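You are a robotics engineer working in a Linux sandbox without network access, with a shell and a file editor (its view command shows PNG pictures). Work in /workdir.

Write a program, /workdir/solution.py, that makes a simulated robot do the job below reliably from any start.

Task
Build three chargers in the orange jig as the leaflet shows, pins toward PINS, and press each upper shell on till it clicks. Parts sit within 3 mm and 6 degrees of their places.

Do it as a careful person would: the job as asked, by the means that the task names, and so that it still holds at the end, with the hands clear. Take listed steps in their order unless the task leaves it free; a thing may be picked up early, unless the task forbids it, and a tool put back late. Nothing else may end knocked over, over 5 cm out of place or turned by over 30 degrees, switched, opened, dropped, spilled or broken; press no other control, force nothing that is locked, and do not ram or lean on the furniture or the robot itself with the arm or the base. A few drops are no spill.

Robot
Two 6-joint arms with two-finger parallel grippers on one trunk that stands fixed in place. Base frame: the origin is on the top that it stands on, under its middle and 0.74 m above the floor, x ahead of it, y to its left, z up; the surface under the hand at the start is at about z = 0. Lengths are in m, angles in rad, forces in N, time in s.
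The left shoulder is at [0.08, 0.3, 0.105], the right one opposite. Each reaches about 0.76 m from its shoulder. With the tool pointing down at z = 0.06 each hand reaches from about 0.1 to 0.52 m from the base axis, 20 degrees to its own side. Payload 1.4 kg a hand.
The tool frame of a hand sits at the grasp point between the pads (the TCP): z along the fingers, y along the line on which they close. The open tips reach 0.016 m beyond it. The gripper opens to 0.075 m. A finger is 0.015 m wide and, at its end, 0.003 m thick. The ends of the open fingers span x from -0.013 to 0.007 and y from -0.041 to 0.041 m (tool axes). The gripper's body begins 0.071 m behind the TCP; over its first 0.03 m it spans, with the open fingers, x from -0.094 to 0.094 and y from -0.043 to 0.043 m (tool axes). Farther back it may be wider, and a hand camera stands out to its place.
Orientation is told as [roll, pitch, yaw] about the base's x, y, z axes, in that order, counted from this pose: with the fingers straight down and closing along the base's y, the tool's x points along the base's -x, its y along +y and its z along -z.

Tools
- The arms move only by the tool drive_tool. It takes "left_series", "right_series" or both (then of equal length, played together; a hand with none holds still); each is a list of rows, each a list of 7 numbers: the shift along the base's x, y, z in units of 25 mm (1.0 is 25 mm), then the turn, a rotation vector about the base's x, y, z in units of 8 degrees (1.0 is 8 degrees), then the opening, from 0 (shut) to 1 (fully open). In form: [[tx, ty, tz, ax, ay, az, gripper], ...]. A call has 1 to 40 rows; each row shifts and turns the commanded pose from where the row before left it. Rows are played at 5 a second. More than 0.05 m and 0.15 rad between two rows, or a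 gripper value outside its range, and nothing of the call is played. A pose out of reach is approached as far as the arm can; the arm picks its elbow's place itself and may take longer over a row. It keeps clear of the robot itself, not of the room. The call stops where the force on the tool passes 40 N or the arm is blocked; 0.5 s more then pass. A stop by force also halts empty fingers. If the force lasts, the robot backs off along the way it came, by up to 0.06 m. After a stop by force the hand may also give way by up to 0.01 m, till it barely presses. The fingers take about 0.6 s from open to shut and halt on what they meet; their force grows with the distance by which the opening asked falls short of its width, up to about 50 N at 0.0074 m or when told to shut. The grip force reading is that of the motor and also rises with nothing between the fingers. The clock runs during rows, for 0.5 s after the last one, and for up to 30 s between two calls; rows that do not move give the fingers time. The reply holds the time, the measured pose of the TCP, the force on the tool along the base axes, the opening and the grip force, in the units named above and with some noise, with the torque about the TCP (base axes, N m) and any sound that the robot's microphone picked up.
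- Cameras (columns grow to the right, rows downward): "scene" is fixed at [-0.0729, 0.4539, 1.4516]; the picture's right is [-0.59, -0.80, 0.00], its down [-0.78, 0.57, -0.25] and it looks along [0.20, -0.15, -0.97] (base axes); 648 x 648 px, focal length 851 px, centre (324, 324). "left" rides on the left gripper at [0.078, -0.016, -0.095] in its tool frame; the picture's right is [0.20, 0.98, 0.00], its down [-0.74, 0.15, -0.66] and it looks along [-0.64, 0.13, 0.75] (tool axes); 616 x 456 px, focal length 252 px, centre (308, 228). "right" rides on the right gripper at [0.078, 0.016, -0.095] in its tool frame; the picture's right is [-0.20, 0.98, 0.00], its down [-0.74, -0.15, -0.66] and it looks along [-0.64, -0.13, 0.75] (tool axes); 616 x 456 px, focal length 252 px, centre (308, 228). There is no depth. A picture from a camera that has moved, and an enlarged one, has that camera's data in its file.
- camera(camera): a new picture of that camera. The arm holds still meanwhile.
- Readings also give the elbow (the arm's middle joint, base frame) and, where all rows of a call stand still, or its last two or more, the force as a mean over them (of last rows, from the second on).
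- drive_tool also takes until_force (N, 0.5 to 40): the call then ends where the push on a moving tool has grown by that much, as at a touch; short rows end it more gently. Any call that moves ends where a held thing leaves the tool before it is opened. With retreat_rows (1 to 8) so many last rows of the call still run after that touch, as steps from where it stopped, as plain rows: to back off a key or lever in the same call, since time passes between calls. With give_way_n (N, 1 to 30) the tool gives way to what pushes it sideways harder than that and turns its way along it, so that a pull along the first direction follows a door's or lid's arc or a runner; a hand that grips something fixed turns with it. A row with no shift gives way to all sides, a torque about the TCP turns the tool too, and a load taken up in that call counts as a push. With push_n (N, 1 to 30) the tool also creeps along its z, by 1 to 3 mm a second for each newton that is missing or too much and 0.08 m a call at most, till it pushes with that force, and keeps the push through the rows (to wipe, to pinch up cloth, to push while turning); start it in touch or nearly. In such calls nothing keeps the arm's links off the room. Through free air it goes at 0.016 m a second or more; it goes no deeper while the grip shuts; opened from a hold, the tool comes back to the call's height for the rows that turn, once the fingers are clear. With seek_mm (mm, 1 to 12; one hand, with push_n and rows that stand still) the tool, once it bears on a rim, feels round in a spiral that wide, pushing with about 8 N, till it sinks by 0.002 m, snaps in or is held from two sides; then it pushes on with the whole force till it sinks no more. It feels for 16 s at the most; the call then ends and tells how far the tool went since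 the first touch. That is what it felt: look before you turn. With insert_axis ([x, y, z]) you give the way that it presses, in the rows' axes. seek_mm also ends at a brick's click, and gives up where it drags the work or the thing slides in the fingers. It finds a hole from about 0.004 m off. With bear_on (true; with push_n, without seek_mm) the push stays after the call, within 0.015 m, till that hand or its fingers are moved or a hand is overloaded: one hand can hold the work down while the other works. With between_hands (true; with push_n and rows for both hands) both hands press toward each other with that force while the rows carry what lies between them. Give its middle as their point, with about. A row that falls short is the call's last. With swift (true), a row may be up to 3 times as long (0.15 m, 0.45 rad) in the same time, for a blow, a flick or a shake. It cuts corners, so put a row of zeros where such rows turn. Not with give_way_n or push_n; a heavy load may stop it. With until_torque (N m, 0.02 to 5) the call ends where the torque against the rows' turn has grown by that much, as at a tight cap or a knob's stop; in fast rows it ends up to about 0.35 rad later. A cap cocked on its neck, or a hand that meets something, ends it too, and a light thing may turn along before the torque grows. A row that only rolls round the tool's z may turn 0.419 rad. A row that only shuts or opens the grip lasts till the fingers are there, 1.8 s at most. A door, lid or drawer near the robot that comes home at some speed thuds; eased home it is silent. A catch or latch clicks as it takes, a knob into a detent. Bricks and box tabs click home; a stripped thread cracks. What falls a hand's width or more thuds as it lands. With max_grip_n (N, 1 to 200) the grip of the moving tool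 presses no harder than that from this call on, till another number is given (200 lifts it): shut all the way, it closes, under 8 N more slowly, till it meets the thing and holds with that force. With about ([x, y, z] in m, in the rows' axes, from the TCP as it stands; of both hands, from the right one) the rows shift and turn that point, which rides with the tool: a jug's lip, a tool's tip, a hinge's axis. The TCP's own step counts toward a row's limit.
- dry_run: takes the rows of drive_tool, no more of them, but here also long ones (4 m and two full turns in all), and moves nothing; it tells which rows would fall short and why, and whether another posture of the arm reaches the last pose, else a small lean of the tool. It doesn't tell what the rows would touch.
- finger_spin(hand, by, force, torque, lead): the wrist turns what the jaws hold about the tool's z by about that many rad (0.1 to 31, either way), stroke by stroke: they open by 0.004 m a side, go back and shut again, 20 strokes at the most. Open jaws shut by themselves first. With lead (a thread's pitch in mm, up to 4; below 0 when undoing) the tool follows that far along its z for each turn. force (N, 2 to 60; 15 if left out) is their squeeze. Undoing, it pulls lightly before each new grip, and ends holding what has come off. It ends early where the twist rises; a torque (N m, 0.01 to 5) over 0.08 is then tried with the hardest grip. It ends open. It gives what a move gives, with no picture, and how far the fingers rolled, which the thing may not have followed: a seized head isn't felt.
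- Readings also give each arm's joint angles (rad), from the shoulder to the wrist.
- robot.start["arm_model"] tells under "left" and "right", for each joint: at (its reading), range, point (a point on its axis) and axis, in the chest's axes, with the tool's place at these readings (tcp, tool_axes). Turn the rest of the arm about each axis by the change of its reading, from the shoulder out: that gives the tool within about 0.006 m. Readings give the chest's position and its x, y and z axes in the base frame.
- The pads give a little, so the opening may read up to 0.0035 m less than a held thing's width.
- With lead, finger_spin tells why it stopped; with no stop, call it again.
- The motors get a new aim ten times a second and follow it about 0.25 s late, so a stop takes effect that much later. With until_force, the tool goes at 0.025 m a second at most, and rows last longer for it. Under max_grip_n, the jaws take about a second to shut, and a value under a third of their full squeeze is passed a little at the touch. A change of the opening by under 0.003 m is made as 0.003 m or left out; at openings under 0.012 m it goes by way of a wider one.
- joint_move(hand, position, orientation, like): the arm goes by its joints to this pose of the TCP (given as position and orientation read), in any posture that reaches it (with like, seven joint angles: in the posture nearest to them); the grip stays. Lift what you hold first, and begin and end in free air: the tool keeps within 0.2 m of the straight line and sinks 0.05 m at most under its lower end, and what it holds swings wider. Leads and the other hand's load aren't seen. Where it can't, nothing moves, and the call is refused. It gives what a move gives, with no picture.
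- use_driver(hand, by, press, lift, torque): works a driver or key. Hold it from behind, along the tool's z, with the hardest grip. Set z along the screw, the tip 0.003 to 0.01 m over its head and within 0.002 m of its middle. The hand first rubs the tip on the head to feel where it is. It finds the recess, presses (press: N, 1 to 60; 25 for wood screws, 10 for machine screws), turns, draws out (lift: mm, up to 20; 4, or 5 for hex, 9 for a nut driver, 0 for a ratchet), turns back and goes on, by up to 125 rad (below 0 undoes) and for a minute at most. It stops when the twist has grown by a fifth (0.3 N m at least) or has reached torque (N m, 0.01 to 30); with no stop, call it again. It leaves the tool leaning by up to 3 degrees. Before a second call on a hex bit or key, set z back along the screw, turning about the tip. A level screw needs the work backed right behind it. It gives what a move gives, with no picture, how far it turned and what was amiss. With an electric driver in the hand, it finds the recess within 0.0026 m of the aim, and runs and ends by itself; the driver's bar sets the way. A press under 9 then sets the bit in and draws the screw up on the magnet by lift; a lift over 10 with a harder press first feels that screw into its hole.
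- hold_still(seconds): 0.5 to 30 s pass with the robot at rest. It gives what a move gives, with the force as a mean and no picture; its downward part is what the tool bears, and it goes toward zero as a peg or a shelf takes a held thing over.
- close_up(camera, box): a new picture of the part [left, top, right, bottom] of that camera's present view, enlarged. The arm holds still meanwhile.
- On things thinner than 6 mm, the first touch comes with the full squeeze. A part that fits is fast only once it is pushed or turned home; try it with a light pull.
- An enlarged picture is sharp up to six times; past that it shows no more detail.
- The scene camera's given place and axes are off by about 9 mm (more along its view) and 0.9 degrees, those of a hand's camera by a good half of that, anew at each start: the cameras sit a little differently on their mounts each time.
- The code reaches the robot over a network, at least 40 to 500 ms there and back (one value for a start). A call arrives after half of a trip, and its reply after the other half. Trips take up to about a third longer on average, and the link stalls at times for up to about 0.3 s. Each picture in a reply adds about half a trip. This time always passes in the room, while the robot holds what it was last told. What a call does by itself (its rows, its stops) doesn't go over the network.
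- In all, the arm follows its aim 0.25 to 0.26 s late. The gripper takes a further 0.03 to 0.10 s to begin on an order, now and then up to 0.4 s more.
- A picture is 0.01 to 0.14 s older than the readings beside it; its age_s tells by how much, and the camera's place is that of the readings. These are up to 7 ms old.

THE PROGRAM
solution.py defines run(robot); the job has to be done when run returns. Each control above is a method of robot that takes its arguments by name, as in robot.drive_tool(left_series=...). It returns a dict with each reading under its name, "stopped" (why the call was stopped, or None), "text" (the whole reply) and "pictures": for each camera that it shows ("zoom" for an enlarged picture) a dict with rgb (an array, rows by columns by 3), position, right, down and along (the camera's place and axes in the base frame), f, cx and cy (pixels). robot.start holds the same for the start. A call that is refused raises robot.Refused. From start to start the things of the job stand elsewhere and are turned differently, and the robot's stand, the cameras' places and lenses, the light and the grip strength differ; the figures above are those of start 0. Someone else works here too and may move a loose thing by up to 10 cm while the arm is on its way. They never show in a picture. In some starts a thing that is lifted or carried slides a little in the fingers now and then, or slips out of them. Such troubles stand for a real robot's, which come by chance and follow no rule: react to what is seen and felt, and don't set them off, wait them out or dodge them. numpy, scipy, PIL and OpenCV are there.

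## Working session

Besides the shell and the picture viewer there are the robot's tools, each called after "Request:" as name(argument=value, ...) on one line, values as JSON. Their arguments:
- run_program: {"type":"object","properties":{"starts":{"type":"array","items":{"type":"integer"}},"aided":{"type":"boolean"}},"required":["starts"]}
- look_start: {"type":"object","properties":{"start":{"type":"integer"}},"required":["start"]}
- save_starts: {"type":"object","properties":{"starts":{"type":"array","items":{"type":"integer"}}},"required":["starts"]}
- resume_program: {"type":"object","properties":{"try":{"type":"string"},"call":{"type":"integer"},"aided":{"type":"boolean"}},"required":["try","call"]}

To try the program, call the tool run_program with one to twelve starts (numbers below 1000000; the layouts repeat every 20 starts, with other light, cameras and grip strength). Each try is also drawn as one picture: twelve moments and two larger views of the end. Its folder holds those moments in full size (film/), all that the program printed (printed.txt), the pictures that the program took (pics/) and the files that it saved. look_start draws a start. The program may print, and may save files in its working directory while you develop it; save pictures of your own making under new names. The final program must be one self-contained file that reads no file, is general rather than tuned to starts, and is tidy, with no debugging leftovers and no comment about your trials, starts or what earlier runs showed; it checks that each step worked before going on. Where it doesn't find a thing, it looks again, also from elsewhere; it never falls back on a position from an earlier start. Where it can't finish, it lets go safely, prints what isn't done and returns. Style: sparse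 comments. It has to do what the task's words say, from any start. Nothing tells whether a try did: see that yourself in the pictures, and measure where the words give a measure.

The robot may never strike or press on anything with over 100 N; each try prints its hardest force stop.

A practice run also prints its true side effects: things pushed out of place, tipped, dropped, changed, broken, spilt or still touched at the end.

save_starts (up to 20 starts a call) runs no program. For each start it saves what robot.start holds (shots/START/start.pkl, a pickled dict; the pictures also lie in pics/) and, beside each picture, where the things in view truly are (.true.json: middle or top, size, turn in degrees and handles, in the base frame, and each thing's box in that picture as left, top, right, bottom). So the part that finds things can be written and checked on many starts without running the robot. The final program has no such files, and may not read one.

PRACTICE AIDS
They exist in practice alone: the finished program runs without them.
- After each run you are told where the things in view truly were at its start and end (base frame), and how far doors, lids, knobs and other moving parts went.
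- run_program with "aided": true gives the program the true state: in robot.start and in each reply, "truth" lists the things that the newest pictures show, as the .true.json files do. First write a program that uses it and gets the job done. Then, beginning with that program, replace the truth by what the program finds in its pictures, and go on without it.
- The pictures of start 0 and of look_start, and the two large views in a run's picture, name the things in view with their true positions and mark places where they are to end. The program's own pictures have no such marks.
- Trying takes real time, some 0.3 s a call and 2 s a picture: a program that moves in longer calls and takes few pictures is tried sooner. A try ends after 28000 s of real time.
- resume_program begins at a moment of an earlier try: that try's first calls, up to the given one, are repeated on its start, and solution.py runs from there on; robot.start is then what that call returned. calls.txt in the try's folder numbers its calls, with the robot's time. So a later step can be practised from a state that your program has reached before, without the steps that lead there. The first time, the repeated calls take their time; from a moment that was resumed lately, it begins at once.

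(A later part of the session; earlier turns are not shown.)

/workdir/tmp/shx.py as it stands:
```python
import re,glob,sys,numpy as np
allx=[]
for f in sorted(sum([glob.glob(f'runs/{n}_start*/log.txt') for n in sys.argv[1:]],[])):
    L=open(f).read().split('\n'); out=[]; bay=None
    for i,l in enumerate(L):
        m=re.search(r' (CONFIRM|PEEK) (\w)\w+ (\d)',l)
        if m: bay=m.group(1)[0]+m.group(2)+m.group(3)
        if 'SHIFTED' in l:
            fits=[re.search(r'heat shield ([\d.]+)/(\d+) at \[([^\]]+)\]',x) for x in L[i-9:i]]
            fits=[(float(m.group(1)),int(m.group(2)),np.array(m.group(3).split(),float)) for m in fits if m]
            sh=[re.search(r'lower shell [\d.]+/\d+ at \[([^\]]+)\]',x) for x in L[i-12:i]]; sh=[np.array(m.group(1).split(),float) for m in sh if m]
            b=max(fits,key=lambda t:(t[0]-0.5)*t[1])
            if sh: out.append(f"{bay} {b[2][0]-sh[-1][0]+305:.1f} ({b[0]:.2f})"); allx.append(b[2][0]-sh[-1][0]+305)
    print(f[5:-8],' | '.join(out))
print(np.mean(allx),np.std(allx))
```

Request:
run_program(starts=[120,121,122,123,124,125,126,127,128,129,130,131])

```text
start 120: the program ran to its end; ended at 1580 s after 808 calls; force stops 0; side effects: none; picture: runs/035_start120/film.png
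truly, at the start (base frame, m): lower shell middle [0.164, 0.524, 0.009], turned -107.0 degrees; charger board middle [0.277, 0.491, 0.013], turned -107.0 degrees; pin block middle [0.378, 0.016, 0.014], turned -88.0 degrees; port block middle [0.345, 0.471, 0.014], turned -107.0 degrees; heat shield middle [0.444, 0.018, 0.013], turned -88.0 degrees; lower shell middle [0.185, 0.597, 0.009], turned -107.0 degrees; charger board middle [0.299, 0.564, 0.013], turned -107.0 degrees; pin block middle [0.381, -0.06, 0.014], turned -88.0 degrees; port block middle [0.366, 0.543, 0.014], turned -107.0 degrees; heat shield middle [0.446, -0.058, 0.013], turned -88.0 degrees; lower shell middle [0.207, 0.67, 0.009], turned -107.0 degrees; charger board middle [0.32, 0.636, 0.013], turned -107.0 degrees; pin block middle [0.383, -0.136, 0.014], turned -88.0 degrees; port block middle [0.388, 0.616, 0.014], turned -107.0 degrees; heat shield middle [0.449, -0.134, 0.013], turned -88.0 degrees; upper shell middle [0.274, 0.012, 0.013], turned -88.0 degrees
truly, at the end (base frame, m): lower shell middle [0.305, 0.172, 0.017], turned -90.0 degrees; charger board middle [0.305, 0.172, 0.023], turned -90.0 degrees; port block middle [0.256, 0.173, 0.024], turned -90.0 degrees; lower shell middle [0.305, 0.25, 0.017], turned -90.0 degrees; port block middle [0.257, 0.25, 0.024], turned -90.0 degrees; heat shield middle [0.298, 0.172, 0.026], turned -90.0 degrees; lower shell middle [0.305, 0.328, 0.017], turned -90.0 degrees; pin block middle [0.361, 0.172, 0.024], turned -90.0 degrees; upper shell middle [0.305, 0.328, 0.031], turned -90.0 degrees; upper shell middle [0.305, 0.25, 0.031], turned -90.0 degrees; upper shell middle [0.305, 0.172, 0.031], turned -90.0 degrees;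 black kitting tray middle [0.257, 0.576, 0.005], turned -107.0 degrees; load stick middle [0.263, 0.792, 0.033], turned 90.0 degrees; load stick middle [0.314, 0.792, 0.033], turned 90.0 degrees; load stick middle [0.365, 0.792, 0.033], turned 90.0 degrees; grey kitting tray middle [0.351, -0.061, 0.005], turned -88.0 degrees
the heat shield isn't where it was; trying again
charger 1: done
charger 2: done
charger 3: done
real 1836 s, cpu 55 s

start 121: the program ran to its end; ended at 1302 s after 715 calls; force stops 0; side effects: none; picture: runs/035_start121/film.png
truly, at the start (base frame, m): lower shell middle [0.275, 0.479, 0.009], turned -92.0 degrees; charger board middle [0.393, 0.474, 0.013], turned -92.0 degrees; pin block middle [0.351, -0.014, 0.014], turned -113.0 degrees; port block middle [0.463, 0.471, 0.014], turned -92.0 degrees; heat shield middle [0.411, -0.039, 0.013], turned -113.0 degrees; lower shell middle [0.278, 0.555, 0.009], turned -92.0 degrees; charger board middle [0.396, 0.55, 0.013], turned -92.0 degrees; pin block middle [0.321, -0.084, 0.014], turned -113.0 degrees; port block middle [0.466, 0.547, 0.014], turned -92.0 degrees; heat shield middle [0.381, -0.109, 0.013], turned -113.0 degrees; lower shell middle [0.281, 0.631, 0.009], turned -92.0 degrees; charger board middle [0.399, 0.626, 0.013], turned -92.0 degrees; pin block middle [0.291, -0.154, 0.014], turned -113.0 degrees; port block middle [0.469, 0.623, 0.014], turned -92.0 degrees; heat shield middle [0.352, -0.179, 0.013], turned -113.0 degrees; upper shell middle [0.255, 0.027, 0.013], turned -113.0 degrees
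truly, at the end (base frame, m): lower shell middle [0.305, 0.172, 0.017], turned -90.0 degrees; charger board middle [0.305, 0.171, 0.023], turned -90.0 degrees; port block middle [0.257, 0.172, 0.024], turned -90.0 degrees; heat shield middle [0.298, 0.171, 0.026], turned -90.0 degrees; lower shell middle [0.305, 0.25, 0.017], turned -90.0 degrees; charger board middle [0.305, 0.249, 0.023], turned -90.0 degrees; port block middle [0.257, 0.249, 0.024], turned -90.0 degrees; heat shield middle [0.298, 0.249, 0.026], turned -89.0 degrees; lower shell middle [0.305, 0.328, 0.017], turned -90.0 degrees; pin block middle [0.362, 0.171, 0.024], turned -90.0 degrees; upper shell middle [0.305, 0.328, 0.031], turned -90.0 degrees; upper shell middle [0.305, 0.25, 0.031], turned -90.0 degrees; upper shell middle [0.305, 0.172, 0.031], turned -90.0 degrees; black kitting tray middle [0.353, 0.552, 0.005], turned -92.0 degrees; load stick middle [0.314, 0.792, 0.033], turned 90.0 degrees; grey kitting tray middle [0.294, -0.072, 0.005], turned -113.0 degrees
charger 1: done
charger 2: done
charger 3: done
real 1535 s, cpu 53 s

start 122: the program ran to its end; ended at 1036 s after 696 calls; force stops 0; side effects: none; picture: runs/035_start122/film.png
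truly, at the start (base frame, m): lower shell middle [0.186, 0.48, 0.009], turned -95.0 degrees; charger board middle [0.304, 0.47, 0.013], turned -95.0 degrees; pin block middle [0.292, 0.01, 0.014], turned -88.0 degrees; port block middle [0.374, 0.465, 0.014], turned -95.0 degrees; heat shield middle [0.358, 0.012, 0.013], turned -88.0 degrees; lower shell middle [0.192, 0.556, 0.009], turned -95.0 degrees; charger board middle [0.31, 0.546, 0.013], turned -95.0 degrees; pin block middle [0.295, -0.066, 0.014], turned -88.0 degrees; port block middle [0.38, 0.54, 0.014], turned -95.0 degrees; heat shield middle [0.36, -0.064, 0.013], turned -88.0 degrees; lower shell middle [0.199, 0.632, 0.009], turned -95.0 degrees; charger board middle [0.316, 0.622, 0.013], turned -95.0 degrees; pin block middle [0.297, -0.142, 0.014], turned -88.0 degrees; port block middle [0.387, 0.616, 0.014], turned -95.0 degrees; heat shield middle [0.362, -0.14, 0.013], turned -88.0 degrees; upper shell middle [0.188, 0.006, 0.013], turned -88.0 degrees
truly, at the end (base frame, m): lower shell middle [0.305, 0.172, 0.017], turned -90.0 degrees; charger board middle [0.305, 0.171, 0.023], turned -90.0 degrees; pin block middle [0.361, 0.329, 0.024], turned -90.0 degrees; port block middle [0.257, 0.171, 0.024], turned -90.0 degrees; lower shell middle [0.305, 0.25, 0.017], turned -90.0 degrees; port block middle [0.257, 0.249, 0.024], turned -90.0 degrees; heat shield middle [0.298, 0.171, 0.026], turned -90.0 degrees; lower shell middle [0.305, 0.328, 0.017], turned -90.0 degrees; pin block middle [0.361, 0.172, 0.024], turned -90.0 degrees; port block middle [0.257, 0.328, 0.024], turned -90.0 degrees; upper shell middle [0.305, 0.328, 0.031], turned -90.0 degrees; upper shell middle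 [0.305, 0.25, 0.031], turned -90.0 degrees; upper shell middle [0.305, 0.172, 0.031], turned -90.0 degrees; black kitting tray middle [0.267, 0.55, 0.005], turned -95.0 degrees; load stick middle [0.263, 0.792, 0.033], turned 90.0 degrees; load stick middle [0.314, 0.792, 0.033], turned 90.0 degrees
charger 1: done
charger 2: done
charger 3: done
real 1315 s, cpu 56 s

start 123: the program ran to its end; ended at 1340 s after 791 calls; force stops 0; side effects: none; picture: runs/035_start123/film.png
truly, at the start (base frame, m): lower shell middle [0.245, 0.472, 0.009], turned -103.0 degrees; charger board middle [0.36, 0.445, 0.013], turned -103.0 degrees; pin block middle [0.278, 0.033, 0.014], turned -71.0 degrees; port block middle [0.429, 0.429, 0.014], turned -103.0 degrees; heat shield middle [0.34, 0.054, 0.013], turned -71.0 degrees; lower shell middle [0.262, 0.546, 0.009], turned -103.0 degrees; charger board middle [0.377, 0.519, 0.013], turned -103.0 degrees; pin block middle [0.302, -0.039, 0.014], turned -71.0 degrees; port block middle [0.446, 0.503, 0.014], turned -103.0 degrees; heat shield middle [0.365, -0.018, 0.013], turned -71.0 degrees; lower shell middle [0.28, 0.62, 0.009], turned -103.0 degrees; charger board middle [0.395, 0.593, 0.013], turned -103.0 degrees; pin block middle [0.327, -0.111, 0.014], turned -71.0 degrees; port block middle [0.464, 0.577, 0.014], turned -103.0 degrees; heat shield middle [0.389, -0.09, 0.013], turned -71.0 degrees; upper shell middle [0.179, 0.0, 0.013], turned -71.0 degrees
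truly, at the end (base frame, m): lower shell middle [0.305, 0.172, 0.017], turned -90.0 degrees; charger board middle [0.305, 0.172, 0.023], turned -90.0 degrees; port block middle [0.257, 0.171, 0.024], turned -90.0 degrees; lower shell middle [0.305, 0.25, 0.017], turned -90.0 degrees; pin block middle [0.361, 0.25, 0.024], turned -90.0 degrees; lower shell middle [0.305, 0.328, 0.017], turned -90.0 degrees; pin block middle [0.361, 0.172, 0.024], turned -90.0 degrees; heat shield middle [0.298, 0.172, 0.026], turned -90.0 degrees; upper shell middle [0.305, 0.328, 0.031], turned -90.0 degrees; upper shell middle [0.305, 0.25, 0.031], turned -90.0 degrees; upper shell middle [0.305, 0.172, 0.031], turned -90.0 degrees; black kitting tray middle [0.335, 0.529, 0.005], turned -103.0 degrees; load stick middle [0.263, 0.792, 0.033], turned 90.0 degrees; load stick middle [0.314, 0.792, 0.033], turned 90.0 degrees; load stick middle [0.365, 0.792, 0.033], turned 90.0 degrees; grey kitting tray middle [0.274, -0.048, 0.005], turned -71.0 degrees
the port block isn't where it was; trying again
charger 1: done
charger 2: done
charger 3: done
real 1607 s, cpu 57 s

start 124: the program ran to its end; ended at 1432 s after 821 calls; force stops 0; side effects: none; picture: runs/035_start124/film.png
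truly, at the start (base frame, m): lower shell middle [0.262, 0.272, 0.009], turned -105.0 degrees; charger board middle [0.376, 0.242, 0.013], turned -105.0 degrees; pin block middle [0.354, -0.206, 0.014], turned -94.0 degrees; port block middle [0.444, 0.224, 0.014], turned -105.0 degrees; heat shield middle [0.42, -0.211, 0.013], turned -94.0 degrees; lower shell middle [0.281, 0.346, 0.009], turned -105.0 degrees; charger board middle [0.395, 0.315, 0.013], turned -105.0 degrees; pin block middle [0.349, -0.282, 0.014], turned -94.0 degrees; port block middle [0.464, 0.297, 0.014], turned -105.0 degrees; heat shield middle [0.414, -0.287, 0.013], turned -94.0 degrees; lower shell middle [0.301, 0.419, 0.009], turned -105.0 degrees; charger board middle [0.415, 0.389, 0.013], turned -105.0 degrees; pin block middle [0.343, -0.358, 0.014], turned -94.0 degrees; port block middle [0.483, 0.371, 0.014], turned -105.0 degrees; heat shield middle [0.408, -0.363, 0.013], turned -94.0 degrees; upper shell middle [0.25, -0.198, 0.013], turned -94.0 degrees
truly, at the end (base frame, m): lower shell middle [0.305, -0.028, 0.017], turned -90.0 degrees; pin block middle [0.361, 0.127, 0.024], turned -90.0 degrees; heat shield middle [0.298, 0.127, 0.026], turned -90.0 degrees; lower shell middle [0.305, 0.05, 0.017], turned -90.0 degrees; pin block middle [0.361, 0.05, 0.024], turned -90.0 degrees; port block middle [0.257, 0.05, 0.024], turned -90.0 degrees; lower shell middle [0.305, 0.128, 0.017], turned -90.0 degrees; charger board middle [0.305, 0.127, 0.023], turned -90.0 degrees; port block middle [0.257, 0.128, 0.024], turned -91.0 degrees; upper shell middle [0.305, 0.128, 0.031], turned -90.0 degrees; upper shell middle [0.305, 0.05, 0.031], turned -90.0 degrees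; upper shell middle [0.305, -0.028, 0.031], turned -90.0 degrees; grey kitting tray middle [0.319, -0.28, 0.005], turned -94.0 degrees; black kitting tray middle [0.354, 0.327, 0.005], turned -105.0 degrees
charger 1: done
charger 2: done
charger 3: done
real 1718 s, cpu 53 s

start 125: the program ran to its end; ended at 1335 s after 896 calls; force stops 0; side effects: none; picture: runs/035_start125/film.png
truly, at the start (base frame, m): lower shell middle [0.248, 0.189, 0.009], turned -96.0 degrees; charger board middle [0.365, 0.177, 0.013], turned -96.0 degrees; pin block middle [0.312, -0.296, 0.014], turned -86.0 degrees; port block middle [0.436, 0.17, 0.014], turned -96.0 degrees; heat shield middle [0.377, -0.291, 0.013], turned -86.0 degrees; lower shell middle [0.255, 0.264, 0.009], turned -96.0 degrees; charger board middle [0.373, 0.253, 0.013], turned -96.0 degrees; pin block middle [0.318, -0.372, 0.014], turned -86.0 degrees; port block middle [0.443, 0.246, 0.014], turned -96.0 degrees; heat shield middle [0.383, -0.367, 0.013], turned -86.0 degrees; lower shell middle [0.263, 0.34, 0.009], turned -96.0 degrees; charger board middle [0.38, 0.328, 0.013], turned -96.0 degrees; pin block middle [0.324, -0.448, 0.014], turned -86.0 degrees; port block middle [0.451, 0.321, 0.014], turned -96.0 degrees; heat shield middle [0.389, -0.443, 0.013], turned -86.0 degrees; upper shell middle [0.208, -0.304, 0.013], turned -86.0 degrees
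truly, at the end (base frame, m): lower shell middle [0.305, -0.128, 0.017], turned -90.0 degrees; pin block middle [0.361, 0.028, 0.024], turned -90.0 degrees; heat shield middle [0.299, 0.027, 0.026], turned -90.0 degrees; lower shell middle [0.305, -0.05, 0.017], turned -90.0 degrees; pin block middle [0.361, -0.049, 0.024], turned -90.0 degrees; port block middle [0.257, -0.05, 0.024], turned -90.0 degrees; lower shell middle [0.305, 0.028, 0.017], turned -90.0 degrees; charger board middle [0.305, 0.027, 0.023], turned -90.0 degrees; port block middle [0.257, 0.028, 0.024], turned -90.0 degrees; upper shell middle [0.305, 0.028, 0.031], turned -90.0 degrees; upper shell middle [0.305, -0.05, 0.031], turned -90.0 degrees; upper shell middle [0.305, -0.128, 0.031], turned -90.0 degrees; load stick middle [0.263, 0.492, 0.033], turned 90.0 degrees; load stick middle [0.263, 0.549, 0.033], turned 90.0 degrees; load stick middle [0.314, 0.492, 0.033], turned 90.0 degrees; grey kitting tray middle [0.288, -0.374, 0.005], turned -86.0 degrees
charger 1: done
charger 2: done
charger 3: done
real 1707 s, cpu 54 s

start 126: the program ran to its end; ended at 1042 s after 767 calls; force stops 0; side effects: none; picture: runs/035_start126/film.png
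truly, at the start (base frame, m): lower shell middle [0.231, 0.453, 0.009], turned -95.0 degrees; charger board middle [0.349, 0.443, 0.013], turned -95.0 degrees; pin block middle [0.308, 0.055, 0.014], turned -105.0 degrees; port block middle [0.419, 0.437, 0.014], turned -95.0 degrees; heat shield middle [0.371, 0.038, 0.013], turned -105.0 degrees; lower shell middle [0.238, 0.529, 0.009], turned -95.0 degrees; charger board middle [0.355, 0.519, 0.013], turned -95.0 degrees; pin block middle [0.288, -0.018, 0.014], turned -105.0 degrees; port block middle [0.426, 0.513, 0.014], turned -95.0 degrees; heat shield middle [0.351, -0.035, 0.013], turned -105.0 degrees; lower shell middle [0.244, 0.604, 0.009], turned -95.0 degrees; charger board middle [0.362, 0.595, 0.013], turned -95.0 degrees; pin block middle [0.268, -0.091, 0.014], turned -105.0 degrees; port block middle [0.432, 0.589, 0.014], turned -95.0 degrees; heat shield middle [0.331, -0.108, 0.013], turned -105.0 degrees; upper shell middle [0.207, 0.083, 0.013], turned -105.0 degrees
truly, at the end (base frame, m): lower shell middle [0.305, 0.172, 0.017], turned -90.0 degrees; charger board middle [0.305, 0.172, 0.023], turned -90.0 degrees; pin block middle [0.36, 0.328, 0.024], turned -90.0 degrees; port block middle [0.256, 0.172, 0.024], turned -90.0 degrees; heat shield middle [0.297, 0.329, 0.026], turned -90.0 degrees; lower shell middle [0.305, 0.25, 0.017], turned -90.0 degrees; charger board middle [0.305, 0.249, 0.023], turned -90.0 degrees; pin block middle [0.361, 0.25, 0.024], turned -90.0 degrees; port block middle [0.257, 0.249, 0.024], turned -90.0 degrees; heat shield middle [0.297, 0.249, 0.026], turned -90.0 degrees; lower shell middle [0.305, 0.328, 0.017], turned -90.0 degrees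; charger board middle [0.305, 0.328, 0.023], turned -90.0 degrees; pin block middle [0.361, 0.172, 0.024], turned -90.0 degrees; port block middle [0.257, 0.328, 0.024], turned -90.0 degrees; heat shield middle [0.297, 0.171, 0.026], turned -90.0 degrees; upper shell middle [0.305, 0.328, 0.031], turned -90.0 degrees
the fingers didn't get down beside the heat shield; trying again
the fingers didn't get down beside the heat shield; trying again
charger 1: done
charger 2: done
charger 3: done
real 1376 s, cpu 54 s

start 127: the program ran to its end; ended at 1167 s after 787 calls; force stops 0; side effects: none; picture: runs/035_start127/film.png
truly, at the start (base frame, m): lower shell middle [0.26, 0.256, 0.009], turned -72.0 degrees; charger board middle [0.372, 0.292, 0.013], turned -72.0 degrees; pin block middle [0.39, -0.158, 0.014], turned -100.0 degrees; port block middle [0.439, 0.314, 0.014], turned -72.0 degrees; heat shield middle [0.455, -0.169, 0.013], turned -100.0 degrees; lower shell middle [0.237, 0.328, 0.009], turned -72.0 degrees; charger board middle [0.349, 0.365, 0.013], turned -72.0 degrees; pin block middle [0.377, -0.233, 0.014], turned -100.0 degrees; port block middle [0.416, 0.386, 0.014], turned -72.0 degrees; heat shield middle [0.442, -0.244, 0.013], turned -100.0 degrees; lower shell middle [0.213, 0.4, 0.009], turned -72.0 degrees; charger board middle [0.325, 0.437, 0.013], turned -72.0 degrees; pin block middle [0.365, -0.308, 0.014], turned -100.0 degrees; port block middle [0.392, 0.459, 0.014], turned -72.0 degrees; heat shield middle [0.429, -0.319, 0.013], turned -100.0 degrees; upper shell middle [0.287, -0.141, 0.013], turned -100.0 degrees
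truly, at the end (base frame, m): lower shell middle [0.305, -0.028, 0.017], turned -90.0 degrees; pin block middle [0.361, 0.128, 0.024], turned -90.0 degrees; port block middle [0.256, -0.027, 0.024], turned -90.0 degrees; heat shield middle [0.297, 0.127, 0.026], turned -90.0 degrees; lower shell middle [0.305, 0.05, 0.017], turned -90.0 degrees; pin block middle [0.361, 0.05, 0.024], turned -90.0 degrees; port block middle [0.256, 0.051, 0.024], turned -90.0 degrees; lower shell middle [0.305, 0.128, 0.017], turned -90.0 degrees; charger board middle [0.305, 0.127, 0.023], turned -90.0 degrees; port block middle [0.257, 0.127, 0.024], turned -90.0 degrees; upper shell middle [0.305, 0.128, 0.031], turned -90.0 degrees; upper shell middle [0.305, 0.05, 0.031], turned -90.0 degrees; upper shell middle [0.305, -0.028, 0.031], turned -90.0 degrees; load stick middle [0.263, 0.592, 0.033], turned 90.0 degrees; black kitting tray middle [0.308, 0.351, 0.005], turned -72.0 degrees; load stick middle [0.314, 0.592, 0.033], turned 90.0 degrees
charger 1: done
charger 2: done
charger 3: done
real 1522 s, cpu 57 s

start 128: the program ran to its end; ended at 1210 s after 889 calls; force stops 0; side effects: none; picture: runs/035_start128/film.png
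truly, at the start (base frame, m): lower shell middle [0.222, 0.354, 0.009], turned -98.0 degrees; charger board middle [0.338, 0.338, 0.013], turned -98.0 degrees; pin block middle [0.29, -0.038, 0.014], turned -87.0 degrees; port block middle [0.408, 0.329, 0.014], turned -98.0 degrees; heat shield middle [0.355, -0.034, 0.013], turned -87.0 degrees; lower shell middle [0.232, 0.43, 0.009], turned -98.0 degrees; charger board middle [0.349, 0.414, 0.013], turned -98.0 degrees; pin block middle [0.294, -0.114, 0.014], turned -87.0 degrees; port block middle [0.419, 0.404, 0.014], turned -98.0 degrees; heat shield middle [0.36, -0.11, 0.013], turned -87.0 degrees; lower shell middle [0.242, 0.505, 0.009], turned -98.0 degrees; charger board middle [0.359, 0.489, 0.013], turned -98.0 degrees; pin block middle [0.299, -0.19, 0.014], turned -87.0 degrees; port block middle [0.429, 0.48, 0.014], turned -98.0 degrees; heat shield middle [0.364, -0.186, 0.013], turned -87.0 degrees; upper shell middle [0.186, -0.044, 0.013], turned -87.0 degrees
truly, at the end (base frame, m): lower shell middle [0.305, 0.072, 0.017], turned -90.0 degrees; pin block middle [0.361, 0.228, 0.024], turned -90.0 degrees; port block middle [0.258, 0.072, 0.024], turned -90.0 degrees; lower shell middle [0.305, 0.15, 0.017], turned -90.0 degrees; pin block middle [0.361, 0.15, 0.024], turned -90.0 degrees; port block middle [0.257, 0.149, 0.024], turned -90.0 degrees; lower shell middle [0.305, 0.228, 0.017], turned -90.0 degrees; pin block middle [0.361, 0.072, 0.024], turned -90.0 degrees; port block middle [0.257, 0.228, 0.024], turned -90.0 degrees; upper shell middle [0.305, 0.228, 0.031], turned -90.0 degrees; upper shell middle [0.305, 0.15, 0.031], turned -90.0 degrees; upper shell middle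 [0.305, 0.072, 0.031], turned -90.0 degrees; black kitting tray middle [0.306, 0.42, 0.005], turned -98.0 degrees; load stick middle [0.314, 0.692, 0.033], turned 90.0 degrees; load stick middle [0.365, 0.692, 0.033], turned 90.0 degrees; load holder middle [0.34, 0.72, 0.007], turned -90.0 degrees
the upper shell isn't seated; trying again
charger 1: done
charger 2: done
charger 3: done
real 1620 s, cpu 62 s

start 129: the program ran to its end; ended at 1212 s after 790 calls; force stops 0; side effects: none; picture: runs/035_start129/film.png
truly, at the start (base frame, m): lower shell middle [0.247, 0.296, 0.009], turned -102.0 degrees; charger board middle [0.362, 0.271, 0.013], turned -102.0 degrees; pin block middle [0.327, -0.168, 0.014], turned -73.0 degrees; port block middle [0.432, 0.257, 0.014], turned -102.0 degrees; heat shield middle [0.39, -0.149, 0.013], turned -73.0 degrees; lower shell middle [0.263, 0.37, 0.009], turned -102.0 degrees; charger board middle [0.378, 0.346, 0.013], turned -102.0 degrees; pin block middle [0.35, -0.241, 0.014], turned -73.0 degrees; port block middle [0.447, 0.331, 0.014], turned -102.0 degrees; heat shield middle [0.412, -0.221, 0.013], turned -73.0 degrees; lower shell middle [0.278, 0.444, 0.009], turned -102.0 degrees; charger board middle [0.394, 0.42, 0.013], turned -102.0 degrees; pin block middle [0.372, -0.313, 0.014], turned -73.0 degrees; port block middle [0.463, 0.406, 0.014], turned -102.0 degrees; heat shield middle [0.435, -0.294, 0.013], turned -73.0 degrees; upper shell middle [0.228, -0.199, 0.013], turned -73.0 degrees
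truly, at the end (base frame, m): lower shell middle [0.305, -0.028, 0.017], turned -90.0 degrees; pin block middle [0.361, 0.127, 0.024], turned -90.0 degrees; heat shield middle [0.298, 0.128, 0.026], turned -90.0 degrees; lower shell middle [0.305, 0.05, 0.017], turned -90.0 degrees; pin block middle [0.361, 0.05, 0.024], turned -90.0 degrees; port block middle [0.257, 0.05, 0.024], turned -90.0 degrees; lower shell middle [0.305, 0.128, 0.017], turned -90.0 degrees; charger board middle [0.306, 0.127, 0.023], turned -90.0 degrees; port block middle [0.257, 0.128, 0.024], turned -90.0 degrees; upper shell middle [0.305, 0.128, 0.031], turned -90.0 degrees; upper shell middle [0.305, 0.05, 0.031], turned -90.0 degrees; upper shell middle [0.305, -0.028, 0.031], turned -90.0 degrees; black kitting tray middle [0.336, 0.355, 0.005], turned -102.0 degrees; load stick middle [0.365, 0.592, 0.033], turned 90.0 degrees; grey kitting tray middle [0.322, -0.249, 0.005], turned -73.0 degrees; load holder middle [0.34, 0.62, 0.007], turned -90.0 degrees
the heat shield isn't where it was; trying again
charger 1: done
charger 2: done
charger 3: done
real 1518 s, cpu 53 s

start 130: the program ran to its end; ended at 1323 s after 798 calls; force stops 0; side effects: none; picture: runs/035_start130/film.png
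truly, at the start (base frame, m): lower shell middle [0.225, 0.288, 0.009], turned -95.0 degrees; charger board middle [0.343, 0.278, 0.013], turned -95.0 degrees; pin block middle [0.395, -0.196, 0.014], turned -107.0 degrees; port block middle [0.413, 0.272, 0.014], turned -95.0 degrees; heat shield middle [0.458, -0.215, 0.013], turned -107.0 degrees; lower shell middle [0.232, 0.363, 0.009], turned -95.0 degrees; charger board middle [0.349, 0.354, 0.013], turned -95.0 degrees; pin block middle [0.374, -0.269, 0.014], turned -107.0 degrees; port block middle [0.42, 0.348, 0.014], turned -95.0 degrees; heat shield middle [0.436, -0.287, 0.013], turned -107.0 degrees; lower shell middle [0.238, 0.439, 0.009], turned -95.0 degrees; charger board middle [0.356, 0.429, 0.013], turned -95.0 degrees; pin block middle [0.352, -0.342, 0.014], turned -107.0 degrees; port block middle [0.426, 0.424, 0.014], turned -95.0 degrees; heat shield middle [0.415, -0.36, 0.013], turned -107.0 degrees; upper shell middle [0.295, -0.166, 0.013], turned -107.0 degrees
truly, at the end (base frame, m): lower shell middle [0.305, 0.05, 0.017], turned -90.0 degrees; pin block middle [0.361, 0.128, 0.024], turned -90.0 degrees; port block middle [0.257, -0.028, 0.024], turned -90.0 degrees; lower shell middle [0.305, -0.028, 0.017], turned -90.0 degrees; pin block middle [0.361, 0.05, 0.024], turned -89.0 degrees; port block middle [0.256, 0.05, 0.024], turned -89.0 degrees; lower shell middle [0.305, 0.128, 0.017], turned -90.0 degrees; charger board middle [0.306, 0.128, 0.023], turned -90.0 degrees; port block middle [0.257, 0.128, 0.024], turned -90.0 degrees; upper shell middle [0.305, 0.128, 0.031], turned -90.0 degrees; upper shell middle [0.305, 0.05, 0.031], turned -90.0 degrees;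 upper shell middle [0.305, -0.028, 0.031], turned -90.0 degrees; load stick middle [0.263, 0.592, 0.033], turned 90.0 degrees; black kitting tray middle [0.306, 0.357, 0.005], turned -95.0 degrees; load stick middle [0.314, 0.592, 0.033], turned 90.0 degrees; load stick middle [0.263, 0.649, 0.033], turned 90.0 degrees
charger 1: done
charger 2: done
charger 3: done
real 1655 s, cpu 54 s

start 131: the program ran to its end; ended at 1208 s after 732 calls; force stops 0; side effects: none; picture: runs/035_start131/film.png
truly, at the start (base frame, m): lower shell middle [0.174, 0.481, 0.009], turned -101.0 degrees; charger board middle [0.29, 0.459, 0.013], turned -101.0 degrees; pin block middle [0.327, -0.007, 0.014], turned -100.0 degrees; port block middle [0.359, 0.446, 0.014], turned -101.0 degrees; heat shield middle [0.392, -0.019, 0.013], turned -100.0 degrees; lower shell middle [0.188, 0.555, 0.009], turned -101.0 degrees; charger board middle [0.304, 0.534, 0.013], turned -101.0 degrees; pin block middle [0.313, -0.082, 0.014], turned -100.0 degrees; port block middle [0.373, 0.521, 0.014], turned -101.0 degrees; heat shield middle [0.378, -0.094, 0.013], turned -100.0 degrees; lower shell middle [0.202, 0.63, 0.009], turned -101.0 degrees; charger board middle [0.318, 0.608, 0.013], turned -101.0 degrees; pin block middle [0.3, -0.156, 0.014], turned -100.0 degrees; port block middle [0.387, 0.595, 0.014], turned -101.0 degrees; heat shield middle [0.364, -0.168, 0.013], turned -100.0 degrees; upper shell middle [0.224, 0.012, 0.013], turned -100.0 degrees
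truly, at the end (base frame, m): lower shell middle [0.305, 0.172, 0.017], turned -90.0 degrees; charger board middle [0.304, 0.172, 0.023], turned -90.0 degrees; pin block middle [0.361, 0.329, 0.024], turned -90.0 degrees; port block middle [0.256, 0.171, 0.024], turned -89.0 degrees; heat shield middle [0.297, 0.328, 0.026], turned -90.0 degrees; lower shell middle [0.305, 0.25, 0.017], turned -90.0 degrees; charger board middle [0.305, 0.25, 0.023], turned -90.0 degrees; pin block middle [0.362, 0.25, 0.024], turned -90.0 degrees; port block middle [0.257, 0.25, 0.024], turned -90.0 degrees; heat shield middle [0.296, 0.171, 0.026], turned -90.0 degrees; lower shell middle [0.305, 0.328, 0.017], turned -90.0 degrees; charger board middle [0.305, 0.329, 0.023], turned -90.0 degrees; pin block middle [0.361, 0.172, 0.024], turned -90.0 degrees; heat shield middle [0.297, 0.251, 0.026], turned -90.0 degrees; upper shell middle [0.305, 0.328, 0.031], turned -90.0 degrees; upper shell middle [0.305, 0.25, 0.031], turned -90.0 degrees
charger 1: done
charger 2: done
charger 3: done
real 1472 s, cpu 58 s
```

```bash
cd /workdir; for d in runs/035_start*; do echo -n "$d hood $(grep -c ' HOOD' $d/log.txt) peek $(grep -c ' PEEK' $d/log.txt) shifted $(grep -c 'SHIFTED True' $d/log.txt) hunt $(grep -c ' HUNT' $d/log.txt) pick $(grep -c ' PICK' $d/log.txt)"; echo; done; python tmp/shx.py 035; f=runs/035_start126/log.txt; for n in $(grep -n "PRINT the" $f | cut -d: -f1); do sed -n "$((n-16)),$((n))p" $f | grep -v -E "unlike|fit #" | cut -c1-200; echo; done; f=runs/035_start128/log.txt; n=$(grep -n "PRINT the" $f | head -1 | cut -d: -f1); sed -n "$((n-28)),$((n+12))p" $f | cut -c1-170
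```

```text
runs/035_start120 hood 3 peek 0 shifted 0 hunt 0 pick 23
runs/035_start121 hood 3 peek 0 shifted 1 hunt 0 pick 24
runs/035_start122 hood 3 peek 0 shifted 0 hunt 0 pick 22
runs/035_start123 hood 3 peek 0 shifted 0 hunt 0 pick 23
runs/035_start124 hood 3 peek 0 shifted 0 hunt 0 pick 21
runs/035_start125 hood 3 peek 1 shifted 0 hunt 0 pick 21
runs/035_start126 hood 3 peek 0 shifted 2 hunt 0 pick 23
runs/035_start127 hood 3 peek 1 shifted 0 hunt 0 pick 21
runs/035_start128 hood 4 peek 2 shifted 0 hunt 1 pick 21
runs/035_start129 hood 3 peek 0 shifted 0 hunt 0 pick 22
runs/035_start130 hood 3 peek 1 shifted 0 hunt 0 pick 21
runs/035_start131 hood 3 peek 0 shifted 0 hunt 0 pick 21
035_start120 Cl0 296.4 (0.67) | Cl1 297.2 (0.53) | Cl2 297.8 (0.57)
035_start121 Cl0 296.8 (0.66) | Cl1 298.1 (0.69) | Cl2 295.7 (0.64) | Cl2 298.9 (0.69)
035_start122 Cl0 296.8 (0.64) | Cl1 297.9 (0.72) | Cl2 297.4 (0.71)
035_start123 Cl1 296.9 (0.44) | Cl0 297.2 (0.56) | Cl2 297.0 (0.56)
035_start124 Cr2 297.9 (0.58) | Cr1 297.3 (0.57) | Cl0 297.7 (0.55)
035_start125 Cr2 297.8 (0.69) | Cr1 297.6 (0.65) | Cr0 298.1 (0.69)
035_start126 Cl0 296.9 (0.62) | Cl1 295.8 (0.69) | Cl1 296.6 (0.65) | Cl2 295.7 (0.57) | Cl2 297.1 (0.63)
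035_start127 Cr2 296.7 (0.66) | Cr1 298.3 (0.66) | Cl0 296.6 (0.59)
035_start128 Cr2 296.5 (0.70) | Cl0 296.4 (0.73) | Cl1 296.4 (0.56)
035_start129 Cr2 297.6 (0.62) | Cr1 296.5 (0.70) | Cl0 298.1 (0.61)
035_start130 Cr2 297.7 (0.71) | Cr1 297.1 (0.81) | Cl0 297.5 (0.50)
035_start131 Cl0 296.4 (0.73) | Cl1 297.0 (0.55) | Cl2 296.3 (0.70)
297.10846153846154 0.7375063266535723
 533    978    l open 56 -> 56.2 0.1
 534    980    l move10 111111 at [171.2 168.7  47.5] miss -0.4 -0.6 0.6 -5 3 -3 | dq [-1. -1. -1.  0. -6. -3.] sag [ -7.   3. -11.   9.   0.  -4.] F [0.1, -0.7, 3.5] w 56.2
 535    981     best #535 heat shield 1.00/80 at [170.48 168.5    2.06] d -0.4 0.4 2.1 -9 -11 -8
 536    983    l move5 111111 at [171.1 168.1  27.4] miss -1.1 1.7 -4.0 2 7 -3 | dq [ -6.   6.  14. -14.  -4.  -8.] sag [-9.  5. -6.  5. -1. -7.] F [0.8, 0.9, 6.8] w 56.2
 537    985    l move0 110000 at [171.4 168.   27.5] miss -1.6 2.0 -4.0 8 2 2 | dq [  2.   3.  15. -11.   4.   4.] sag [-9.  6. -6.  5. -1. -7.] F [-0.8, 2.9, 6.3] w 55.8
 538    986    l move0 001101 at [171.3 167.9  27.5] miss -1.1 1.6 -4.1 1 2 -2 | dq [ -2.   2.  17. -16.  -1.  -4.] sag [-9.  6. -0. -1. -1. -8.] F [2.0, 0.2, 7.5] w 56.2
 539    987    l move0 101101 at [171.3 167.9  27.4] miss -1.1 1.7 -4.0 3 3 -0 | dq [ -2.   3.  15. -14.   0.  -3.] sag [-10.   6.   5.  -6.  -1.  -9.] F [1.7, -0.5, 9.3] w 55.8
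 540    988    l move0 101100 at [171.3 168.1  27.2] miss -1.1 1.5 -3.8 8 6 1 | dq [ -0.  10.  10. -10.   1.   0.] sag [-10.   6.   8.  -9.  -1.  -9.] F [2.0, 0.6, 10.6] w 55.8
 541    990    l move0 110011 at [171.2 167.8  27.2] miss -1.2 1.8 -3.7 16 4 3 | dq [ 5. 12.  8. -6.  9.  8.] sag [-8. 10.  8. -9.  2. -7.] F [-0.9, 3.9, 9.4] w 55.8
 542    991    l move0 101101 at [171.2 168.1  27. ] miss -1.0 1.5 -3.6 13 7 -0 | dq [ 2. 14.  6. -7.  4.  2.] sag [ -7.  10.  11. -12.   2.  -6.] F [1.2, -0.3, 12.9] w 55.8
 543    992    l move0 110011 at [171.2 167.9  27.1] miss -1.1 1.7 -3.6 17 1 2 | dq [ 7. 11.  8. -6. 11.  9.] sag [ -5.  14.  11. -12.   6.  -3.] F [0.8, 3.3, 10.4] w 55.8
 544    994    l move0 110011 at [169.3 167.5  27.4] miss 0.9 1.9 -3.8 11 -1 4 | dq [ -4.  11.   9. -12.   8.   0.] sag [ -6.  18.  11. -12.   9.  -3.] F [-0.6, 4.5, 11.6] w 55.8
 544    994 PRINT the fingers didn't get down beside the heat shield; trying again

 551   1007    l open 56 -> 56.2 0.0
 552   1009    l move14 111111 at [169.5 169.8  46.6] miss 1.4 -0.2 1.5 -2 -5 2 | dq [-3. -3. -5.  3.  2. -1.] sag [-8. -1. -8.  9.  2. -7.] F [0.5, -0.1, 1.7] w 56.2
 553   1010     best #553 heat shield 1.00/79 at [170.52 169.07   1.58] d -0.4 -0.6 1.6 -7 -11 1
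 554   1012    l move5 111111 at [171.5 168.5  27. ] miss -1.4 1.6 -3.5 2 5 0 | dq [ -3.   3.  14. -12.  -3.  -3.] sag [-9.  0. -4.  5.  1. -8.] F [-1.6, 0.3, 6.5] w 56.2
 555   1013    l move0 010000 at [170.9 167.7  27.3] miss -0.8 2.2 -3.7 4 4 5 | dq [ -6.   3.  15. -12.   1.  -1.] sag [-9.  1. -4.  5.  1. -8.] F [-0.6, 2.6, 6.1] w 56.2
 556   1015    l move0 111100 at [171.  168.3  26.8] miss -0.9 1.7 -3.4 10 8 1 | dq [-2. 12.  8. -7.  2. -1.] sag [-10.   5.  -1.   2.   1.  -8.] F [1.4, -0.6, 5.8] w 56.2
 557   1016    l move0 110001 at [171.2 168.3  26.8] miss -1.1 1.8 -3.3 11 6 4 | dq [-0.  9.  9. -6.  4.  4.] sag [-10.   8.  -1.   2.   1.  -7.] F [-1.6, 1.7, 6.6] w 56.2
 558   1017    l move0 110000 at [171.1 167.9  26.9] miss -0.8 2.1 -3.4 6 5 2 | dq [-4.  5. 12. -9.  1. -2.] sag [-12.  10.  -1.   2.   1.  -7.] F [-1.3, 2.3, 8.0] w 56.2
 559   1018    l move0 111101 at [170.7 168.   26.5] miss -0.5 2.1 -3.1 10 3 1 | dq [-2.  7.  9. -7.  5. -2.] sag [-12.  13.   2.  -0.   1.  -7.] F [1.2, 0.1, 7.9] w 56.2
 560   1020    l move0 010010 at [171.1 168.1  26.6] miss -0.8 1.9 -3.1 8 -2 0 | dq [ 2.  1. 12. -9.  7.  2.] sag [-12.  13.   2.  -0.   4.  -7.] F [-1.4, 1.8, 8.4] w 56.2
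 561   1021    l move0 110011 at [171.  167.4  27.3] miss -0.5 2.3 -3.8 9 -5 2 | dq [  2.  -0.  15. -13.  10.   4.] sag [-12.  13.   2.  -0.   7.  -6.] F [0.9, 3.2, 8.9] w 56.2
 562   1023    l move0 111101 at [170.7 168.5  26.6] miss -0.5 1.6 -3.2 13 3 1 | dq [ 2. 11.  6. -6.  8.  3.] sag [-11.  17.   4.  -2.   7.  -5.] F [1.8, -1.6, 10.0] w 56.2
 562   1023 PRINT the fingers didn't get down beside the heat shield; trying again

 779   1415    r move0 000010 OFF -0.1 0.3 9.4 -0 -0 3 miss -0.8 0.3 -0.4 0 1 2 F [0.2, 0.3, -1.2]
 780   1416    r move0 010011 OFF -0.0 0.5 8.5 -2 -0 7 miss -0.9 -0.1 -0.7 1 6 -1 F [-1.2, -1.8, 0.3]
 781   1418    r move0 000111 OFF -1.1 -1.6 8.9 -7 7 -1 miss -0.2 1.5 -0.3 4 -1 1 F [3.5, 4.4, 0.6]
 782   1419     fit #782 jig 0.75/259 at [308.74 163.97  12.74] d 0.7 -0.0 0.7 3 2 -2
 782   1419     fit #782 upper shell 0.89/200 at [306.63  85.01  31.18] d -0.1 -0.0 0.1 0 5 0
 782   1419   bay 2 upper shell off -1.8 -1.4 8.4 -10 6 1 grip 2.1 -0.1 -0.3 -4 -173 -3
 783   1420    r move0 000101 OFF 0.1 0.6 8.4 -3 -3 -4 miss -1.0 -0.7 -0.2 -2 5 1 F [1.0, 1.1, -0.9]
 784   1422    r move0 000111 OFF -1.9 -1.7 9.7 -12 9 0 miss 0.6 1.6 -1.1 7 -5 -0 F [-1.7, -0.6, -1.3]
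 785   1424    r move0 010110 OFF -1.3 -0.5 8.0 -10 7 1 miss 0.0 0.5 0.1 3 2 -0 F [-2.8, -4.6, -1.0]
 786   1425     fit #786 jig 0.77/259 at [308.23 163.87  11.71] d 0.2 -0.1 -0.3 -0 1 1
 786   1425     fit #786 upper shell 0.89/201 at [306.94  86.06  31.16] d -0.1 -0.0 0.1 -0 5 0
 786   1425   bay 2 upper shell off -1.5 -0.4 8.4 -9 6 -0 grip 2.1 -0.1 -0.3 -4 -173 -3
 787   1427    r move0 001100 OFF -0.4 0.7 7.2 -5 -1 -1 miss -0.7 -0.6 -1.6 -3 6 1 F [0.6, 1.6, 0.4]
 788   1429    r move0 010011 OFF -0.8 0.5 4.3 -10 7 -0 miss -0.3 -0.2 -1.3 -2 -1 1 F [-1.2, -2.6, -0.3]
 789   1430    r move0 001100 OFF -0.6 0.9 4.4 -8 5 0 miss -0.4 -0.8 -4.2 -3 3 -0 F [0.6, 1.3, 2.4]
 790   1432    r move0 001100 OFF -0.9 0.9 3.9 -8 5 0 miss -0.2 -0.7 -6.4 -2 1 0 F [2.9, 4.0, 3.8]
 791   1434     fit #791 jig 0.81/289 at [308.04 164.18  11.91] d 0.0 0.2 -0.1 -1 -0 -1
 791   1434     fit #791 upper shell 0.86/211 at [307.64  87.12  26.71] d -0.1 -0.0 0.1 1 5 0
 791   1434   bay 2 upper shell off -0.8 0.7 3.9 -8 5 0 grip 2.1 -0.1 -0.3 -4 -173 -3
 791   1434   SEATED True -0.8 0.7 3.9 -8 5 0
 791   1434 RELEASE right
 792   1436    r open 53.1 -> 53.6 0.1
 793   1437    r move6 111111 at [307.3  87.2  73. ] miss -1.8 0.7 -1.4 0 -1 1 | dq [ 5. -3. 11. -8.  1.  3.] sag [  1. -10.   9.  -1.   3.  -1.] F [-2.6, -3.9, -0.7] w 5
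 793   1437 CONFIRM right 2 upper shell[307.74  87.13  26.64]
 794   1438     fit #794 jig 0.87/301 at [309.01 163.34  12.07] d 1.0 -0.7 0.1 0 -1 -1
 794   1438   bay 2 upper shell off -0.8 0.7 3.9 -8 5 0
 794   1438     fit #794 upper shell 0.50/185 at [308.18  86.05  22.63] d -0.3 -0.4 -0.1 -2 3 -10
 794   1438     best #794 upper shell 0.90/199 at [308.41  86.06  24.82] d -0.1 -0.4 2.1 7 58 -9
 794   1438 PRINT the upper shell isn't seated; trying again
 794   1438 RECOVER right
 795   1439    r open 61.6 -> 61.6 0.1
 795   1439 STOCK upper shell
 797   1448    r move45 111111 at [ 178.2 -439.9  136.3] miss 0.3 -2.3 -1.3 3 -3 4 | dq [ -7.   8.  -1.  -6.  -4. -11.] sag [-5. -4.  7. -3. -1. -6.] F [2.1, -0.6, 0.8] w
 798   1451    l move19 111111 at [263.2 123.3 134.8] miss -0.3 1.9 0.0 6 -9 2 | dq [ 1. -8.  8. -3. 10.  3.] sag [-7. -0.  7. -8.  2. -7.] F [-2.6, 3.0, -2.1] w 46.5
 799   1453 SPOT []
 799   1453 HUNT upper shell[308.41  86.06  24.82]
 800   1453    l open 75 -> 75.0 0.1
 801   1455    l move2 111111 at [304.   93.4 136.6] miss -3.2 -0.7 -1.6 6 2 0 | dq [ 9. -3. 12. -3.  4.  9.] sag [-3. -2. 11. -9.  3. -3.] F [-4.3, 3.1, -2.2] w 75.0
 802   1456     fit #802 jig 0.74/151 at [309.59 162.23  12.47] d 1.6 -1.8 0.5 -7 5 -2
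 802   1459     best #802 upper shell 0.96/85 at [306.83  87.74  28.77] d -1.8 1.7 3.8 46 33 -1
 802   1459     fit #802 upper shell 0.97/78 at [307.12  87.15  27.9 ] d -1.5 1.1 3.0 26 26 0
```

```bash
cd /workdir && python ov.py runs/035_start126 535 553 2>&1 | tail -5; f=runs/035_start126/log.txt; sed -n "$(grep -n ' 562 ' $f | tail -1 | cut -d: -f1),+40p" $f | grep -v -E "unlike|fit #" | cut -c1-190 | head -40
```

```text
 562   1023 RECOVER left
 563   1024    l open 64.2 -> 64.0 0.1
 563   1024 STOCK heat shield
 564   1027    l move15 111111 at [180.1 159.5 137.2] miss -0.6 -0.6 -2.2 -4 0 -1 | dq [  2.  -3.  11. -11.  -2.   2.] sag [-7. -2. -5.  5.  1. -6.] F [-0.1, 1.5, -3.2] w 64.0
 565   1028     best #565 heat shield 1.00/35 at [170.44 170.08   3.73] d -1.4 1.4 -0.3 10 -13 -1
 565   1029     best #565 heat shield 1.00/35 at [170.43 170.09   3.74] d 6.5 1.2 -0.3 10 -13 -1
 566   1030     best #566 heat shield 1.00/61 at [171.18 170.12   2.16] d 0.7 0.0 -1.6 15 -11 5
 566   1030 SPOT [('upp', 190, -68, 4), ('upp', 208, 6, 4), ('upp', 230, 77, 4), ('hea', 171, 170, 0)]
 566   1030 PICK left heat shield[171.18 170.12   0.  ] 
 567   1031    l open 56 -> 55.0 0.1
 568   1034    l move14 111111 at [168.7 170.7  44. ] miss 2.5 -0.6 4.1 -3 -5 4 | dq [ -7.  -2. -16.  13.   1.  -3.] sag [-10.  -3. -10.   9.   2.  -7.] F [0.7, -3.7, 2.7] w 55.0
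 569   1035     best #569 heat shield 1.00/79 at [170.86 169.01   1.25] d -0.3 -1.1 1.2 -8 -12 -0
 570   1037    l move1 111111 at [171.7 168.2  51.6] miss -1.2 1.6 -3.7 3 7 -7 | dq [ -3.   4.  13. -10.  -2. -10.] sag [-11.  -1.  -5.   6.   1. -11.] F [-0.4, 0.1, -2.4] w 55.0
 571   1038     best #571 heat shield 1.00/77 at [170.22 169.49   0.78] d -0.2 -0.3 0.8 -7 -11 -4
 572   1040    l move7 111111 at [171.3 167.9  26.3] miss -1.2 2.0 -2.9 8 7 -2 | dq [-2.  7.  8. -5.  0. -5.] sag [-11.   1.  -2.   4.   1. -12.] F [-0.7, 1.4, 7.1] w 55.0
 573   1041    l move0 110001 at [171.8 168.9  24.5] miss -1.5 0.8 -1.0 1 1 0 | dq [ 3. -4.  7. -2. -0.  3.] sag [-10.   0.  -2.   4.   1. -11.] F [-1.1, -1.9, 2.1] w 55.0
 574   1042    l move0 110101 at [169.1 169.6  22.1] miss 1.3 -0.1 1.5 -5 -8 2 | dq [-3. -9. -1.  1.  2. -0.] sag [-11.  -3.  -2.   4.   1. -11.] F [0.4, 0.1, 0.8] w 55.0
 575   1043    l move0 110001 at [171.5 169.3  22.8] miss -1.1 0.3 0.8 0 2 2 | dq [ 1. -4.  0.  6. -1.  4.] sag [-11.  -5.  -2.   4.   1. -10.] F [0.8, -1.8, 0.8] w 55.0
 576   1044    l move0 110101 at [170.9 168.8  24.6] miss -0.4 0.8 -1.1 6 5 6 | dq [-2.  6.  1.  0.  1.  4.] sag [-12.  -3.  -2.   4.   1.  -8.] F [0.9, -0.3, -0.4] w 55.0
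 577   1045    l move0 110000 at [171.7 169.   23.5] miss -1.1 0.5 -0.1 4 8 -4 | dq [ 0.  6. -2.  5. -3. -3.] sag [-11.  -1.  -2.   4.   1.  -8.] F [-1.0, -0.3, 1.5] w 55.0
 578   1045    l move0 100101 at [170.2 169.4  23.5] miss 0.2 0.1 0.2 3 0 -0 | dq [ 1.  2. -2.  2.  2.  1.] sag [-11.  -1.  -2.   5.   1.  -8.] F [1.1, -0.5, 0.7] w 55.0
 579   1047    l open 0 -> 39.0 33.1
 580   1048 INSERT left 2
 581   1054    l move18 111111 OFF -1.1 3.9 15.3 11 -2 4 miss 1.0 -3.7 3.7 -11 2 -4 F [0.4, -1.6, 1.8]
 582   1055   bay 2 heat shield off 0.3 4.2 17.5 14 -8 1 grip -0.8 -0.1 -0.3 -9 31 3
```

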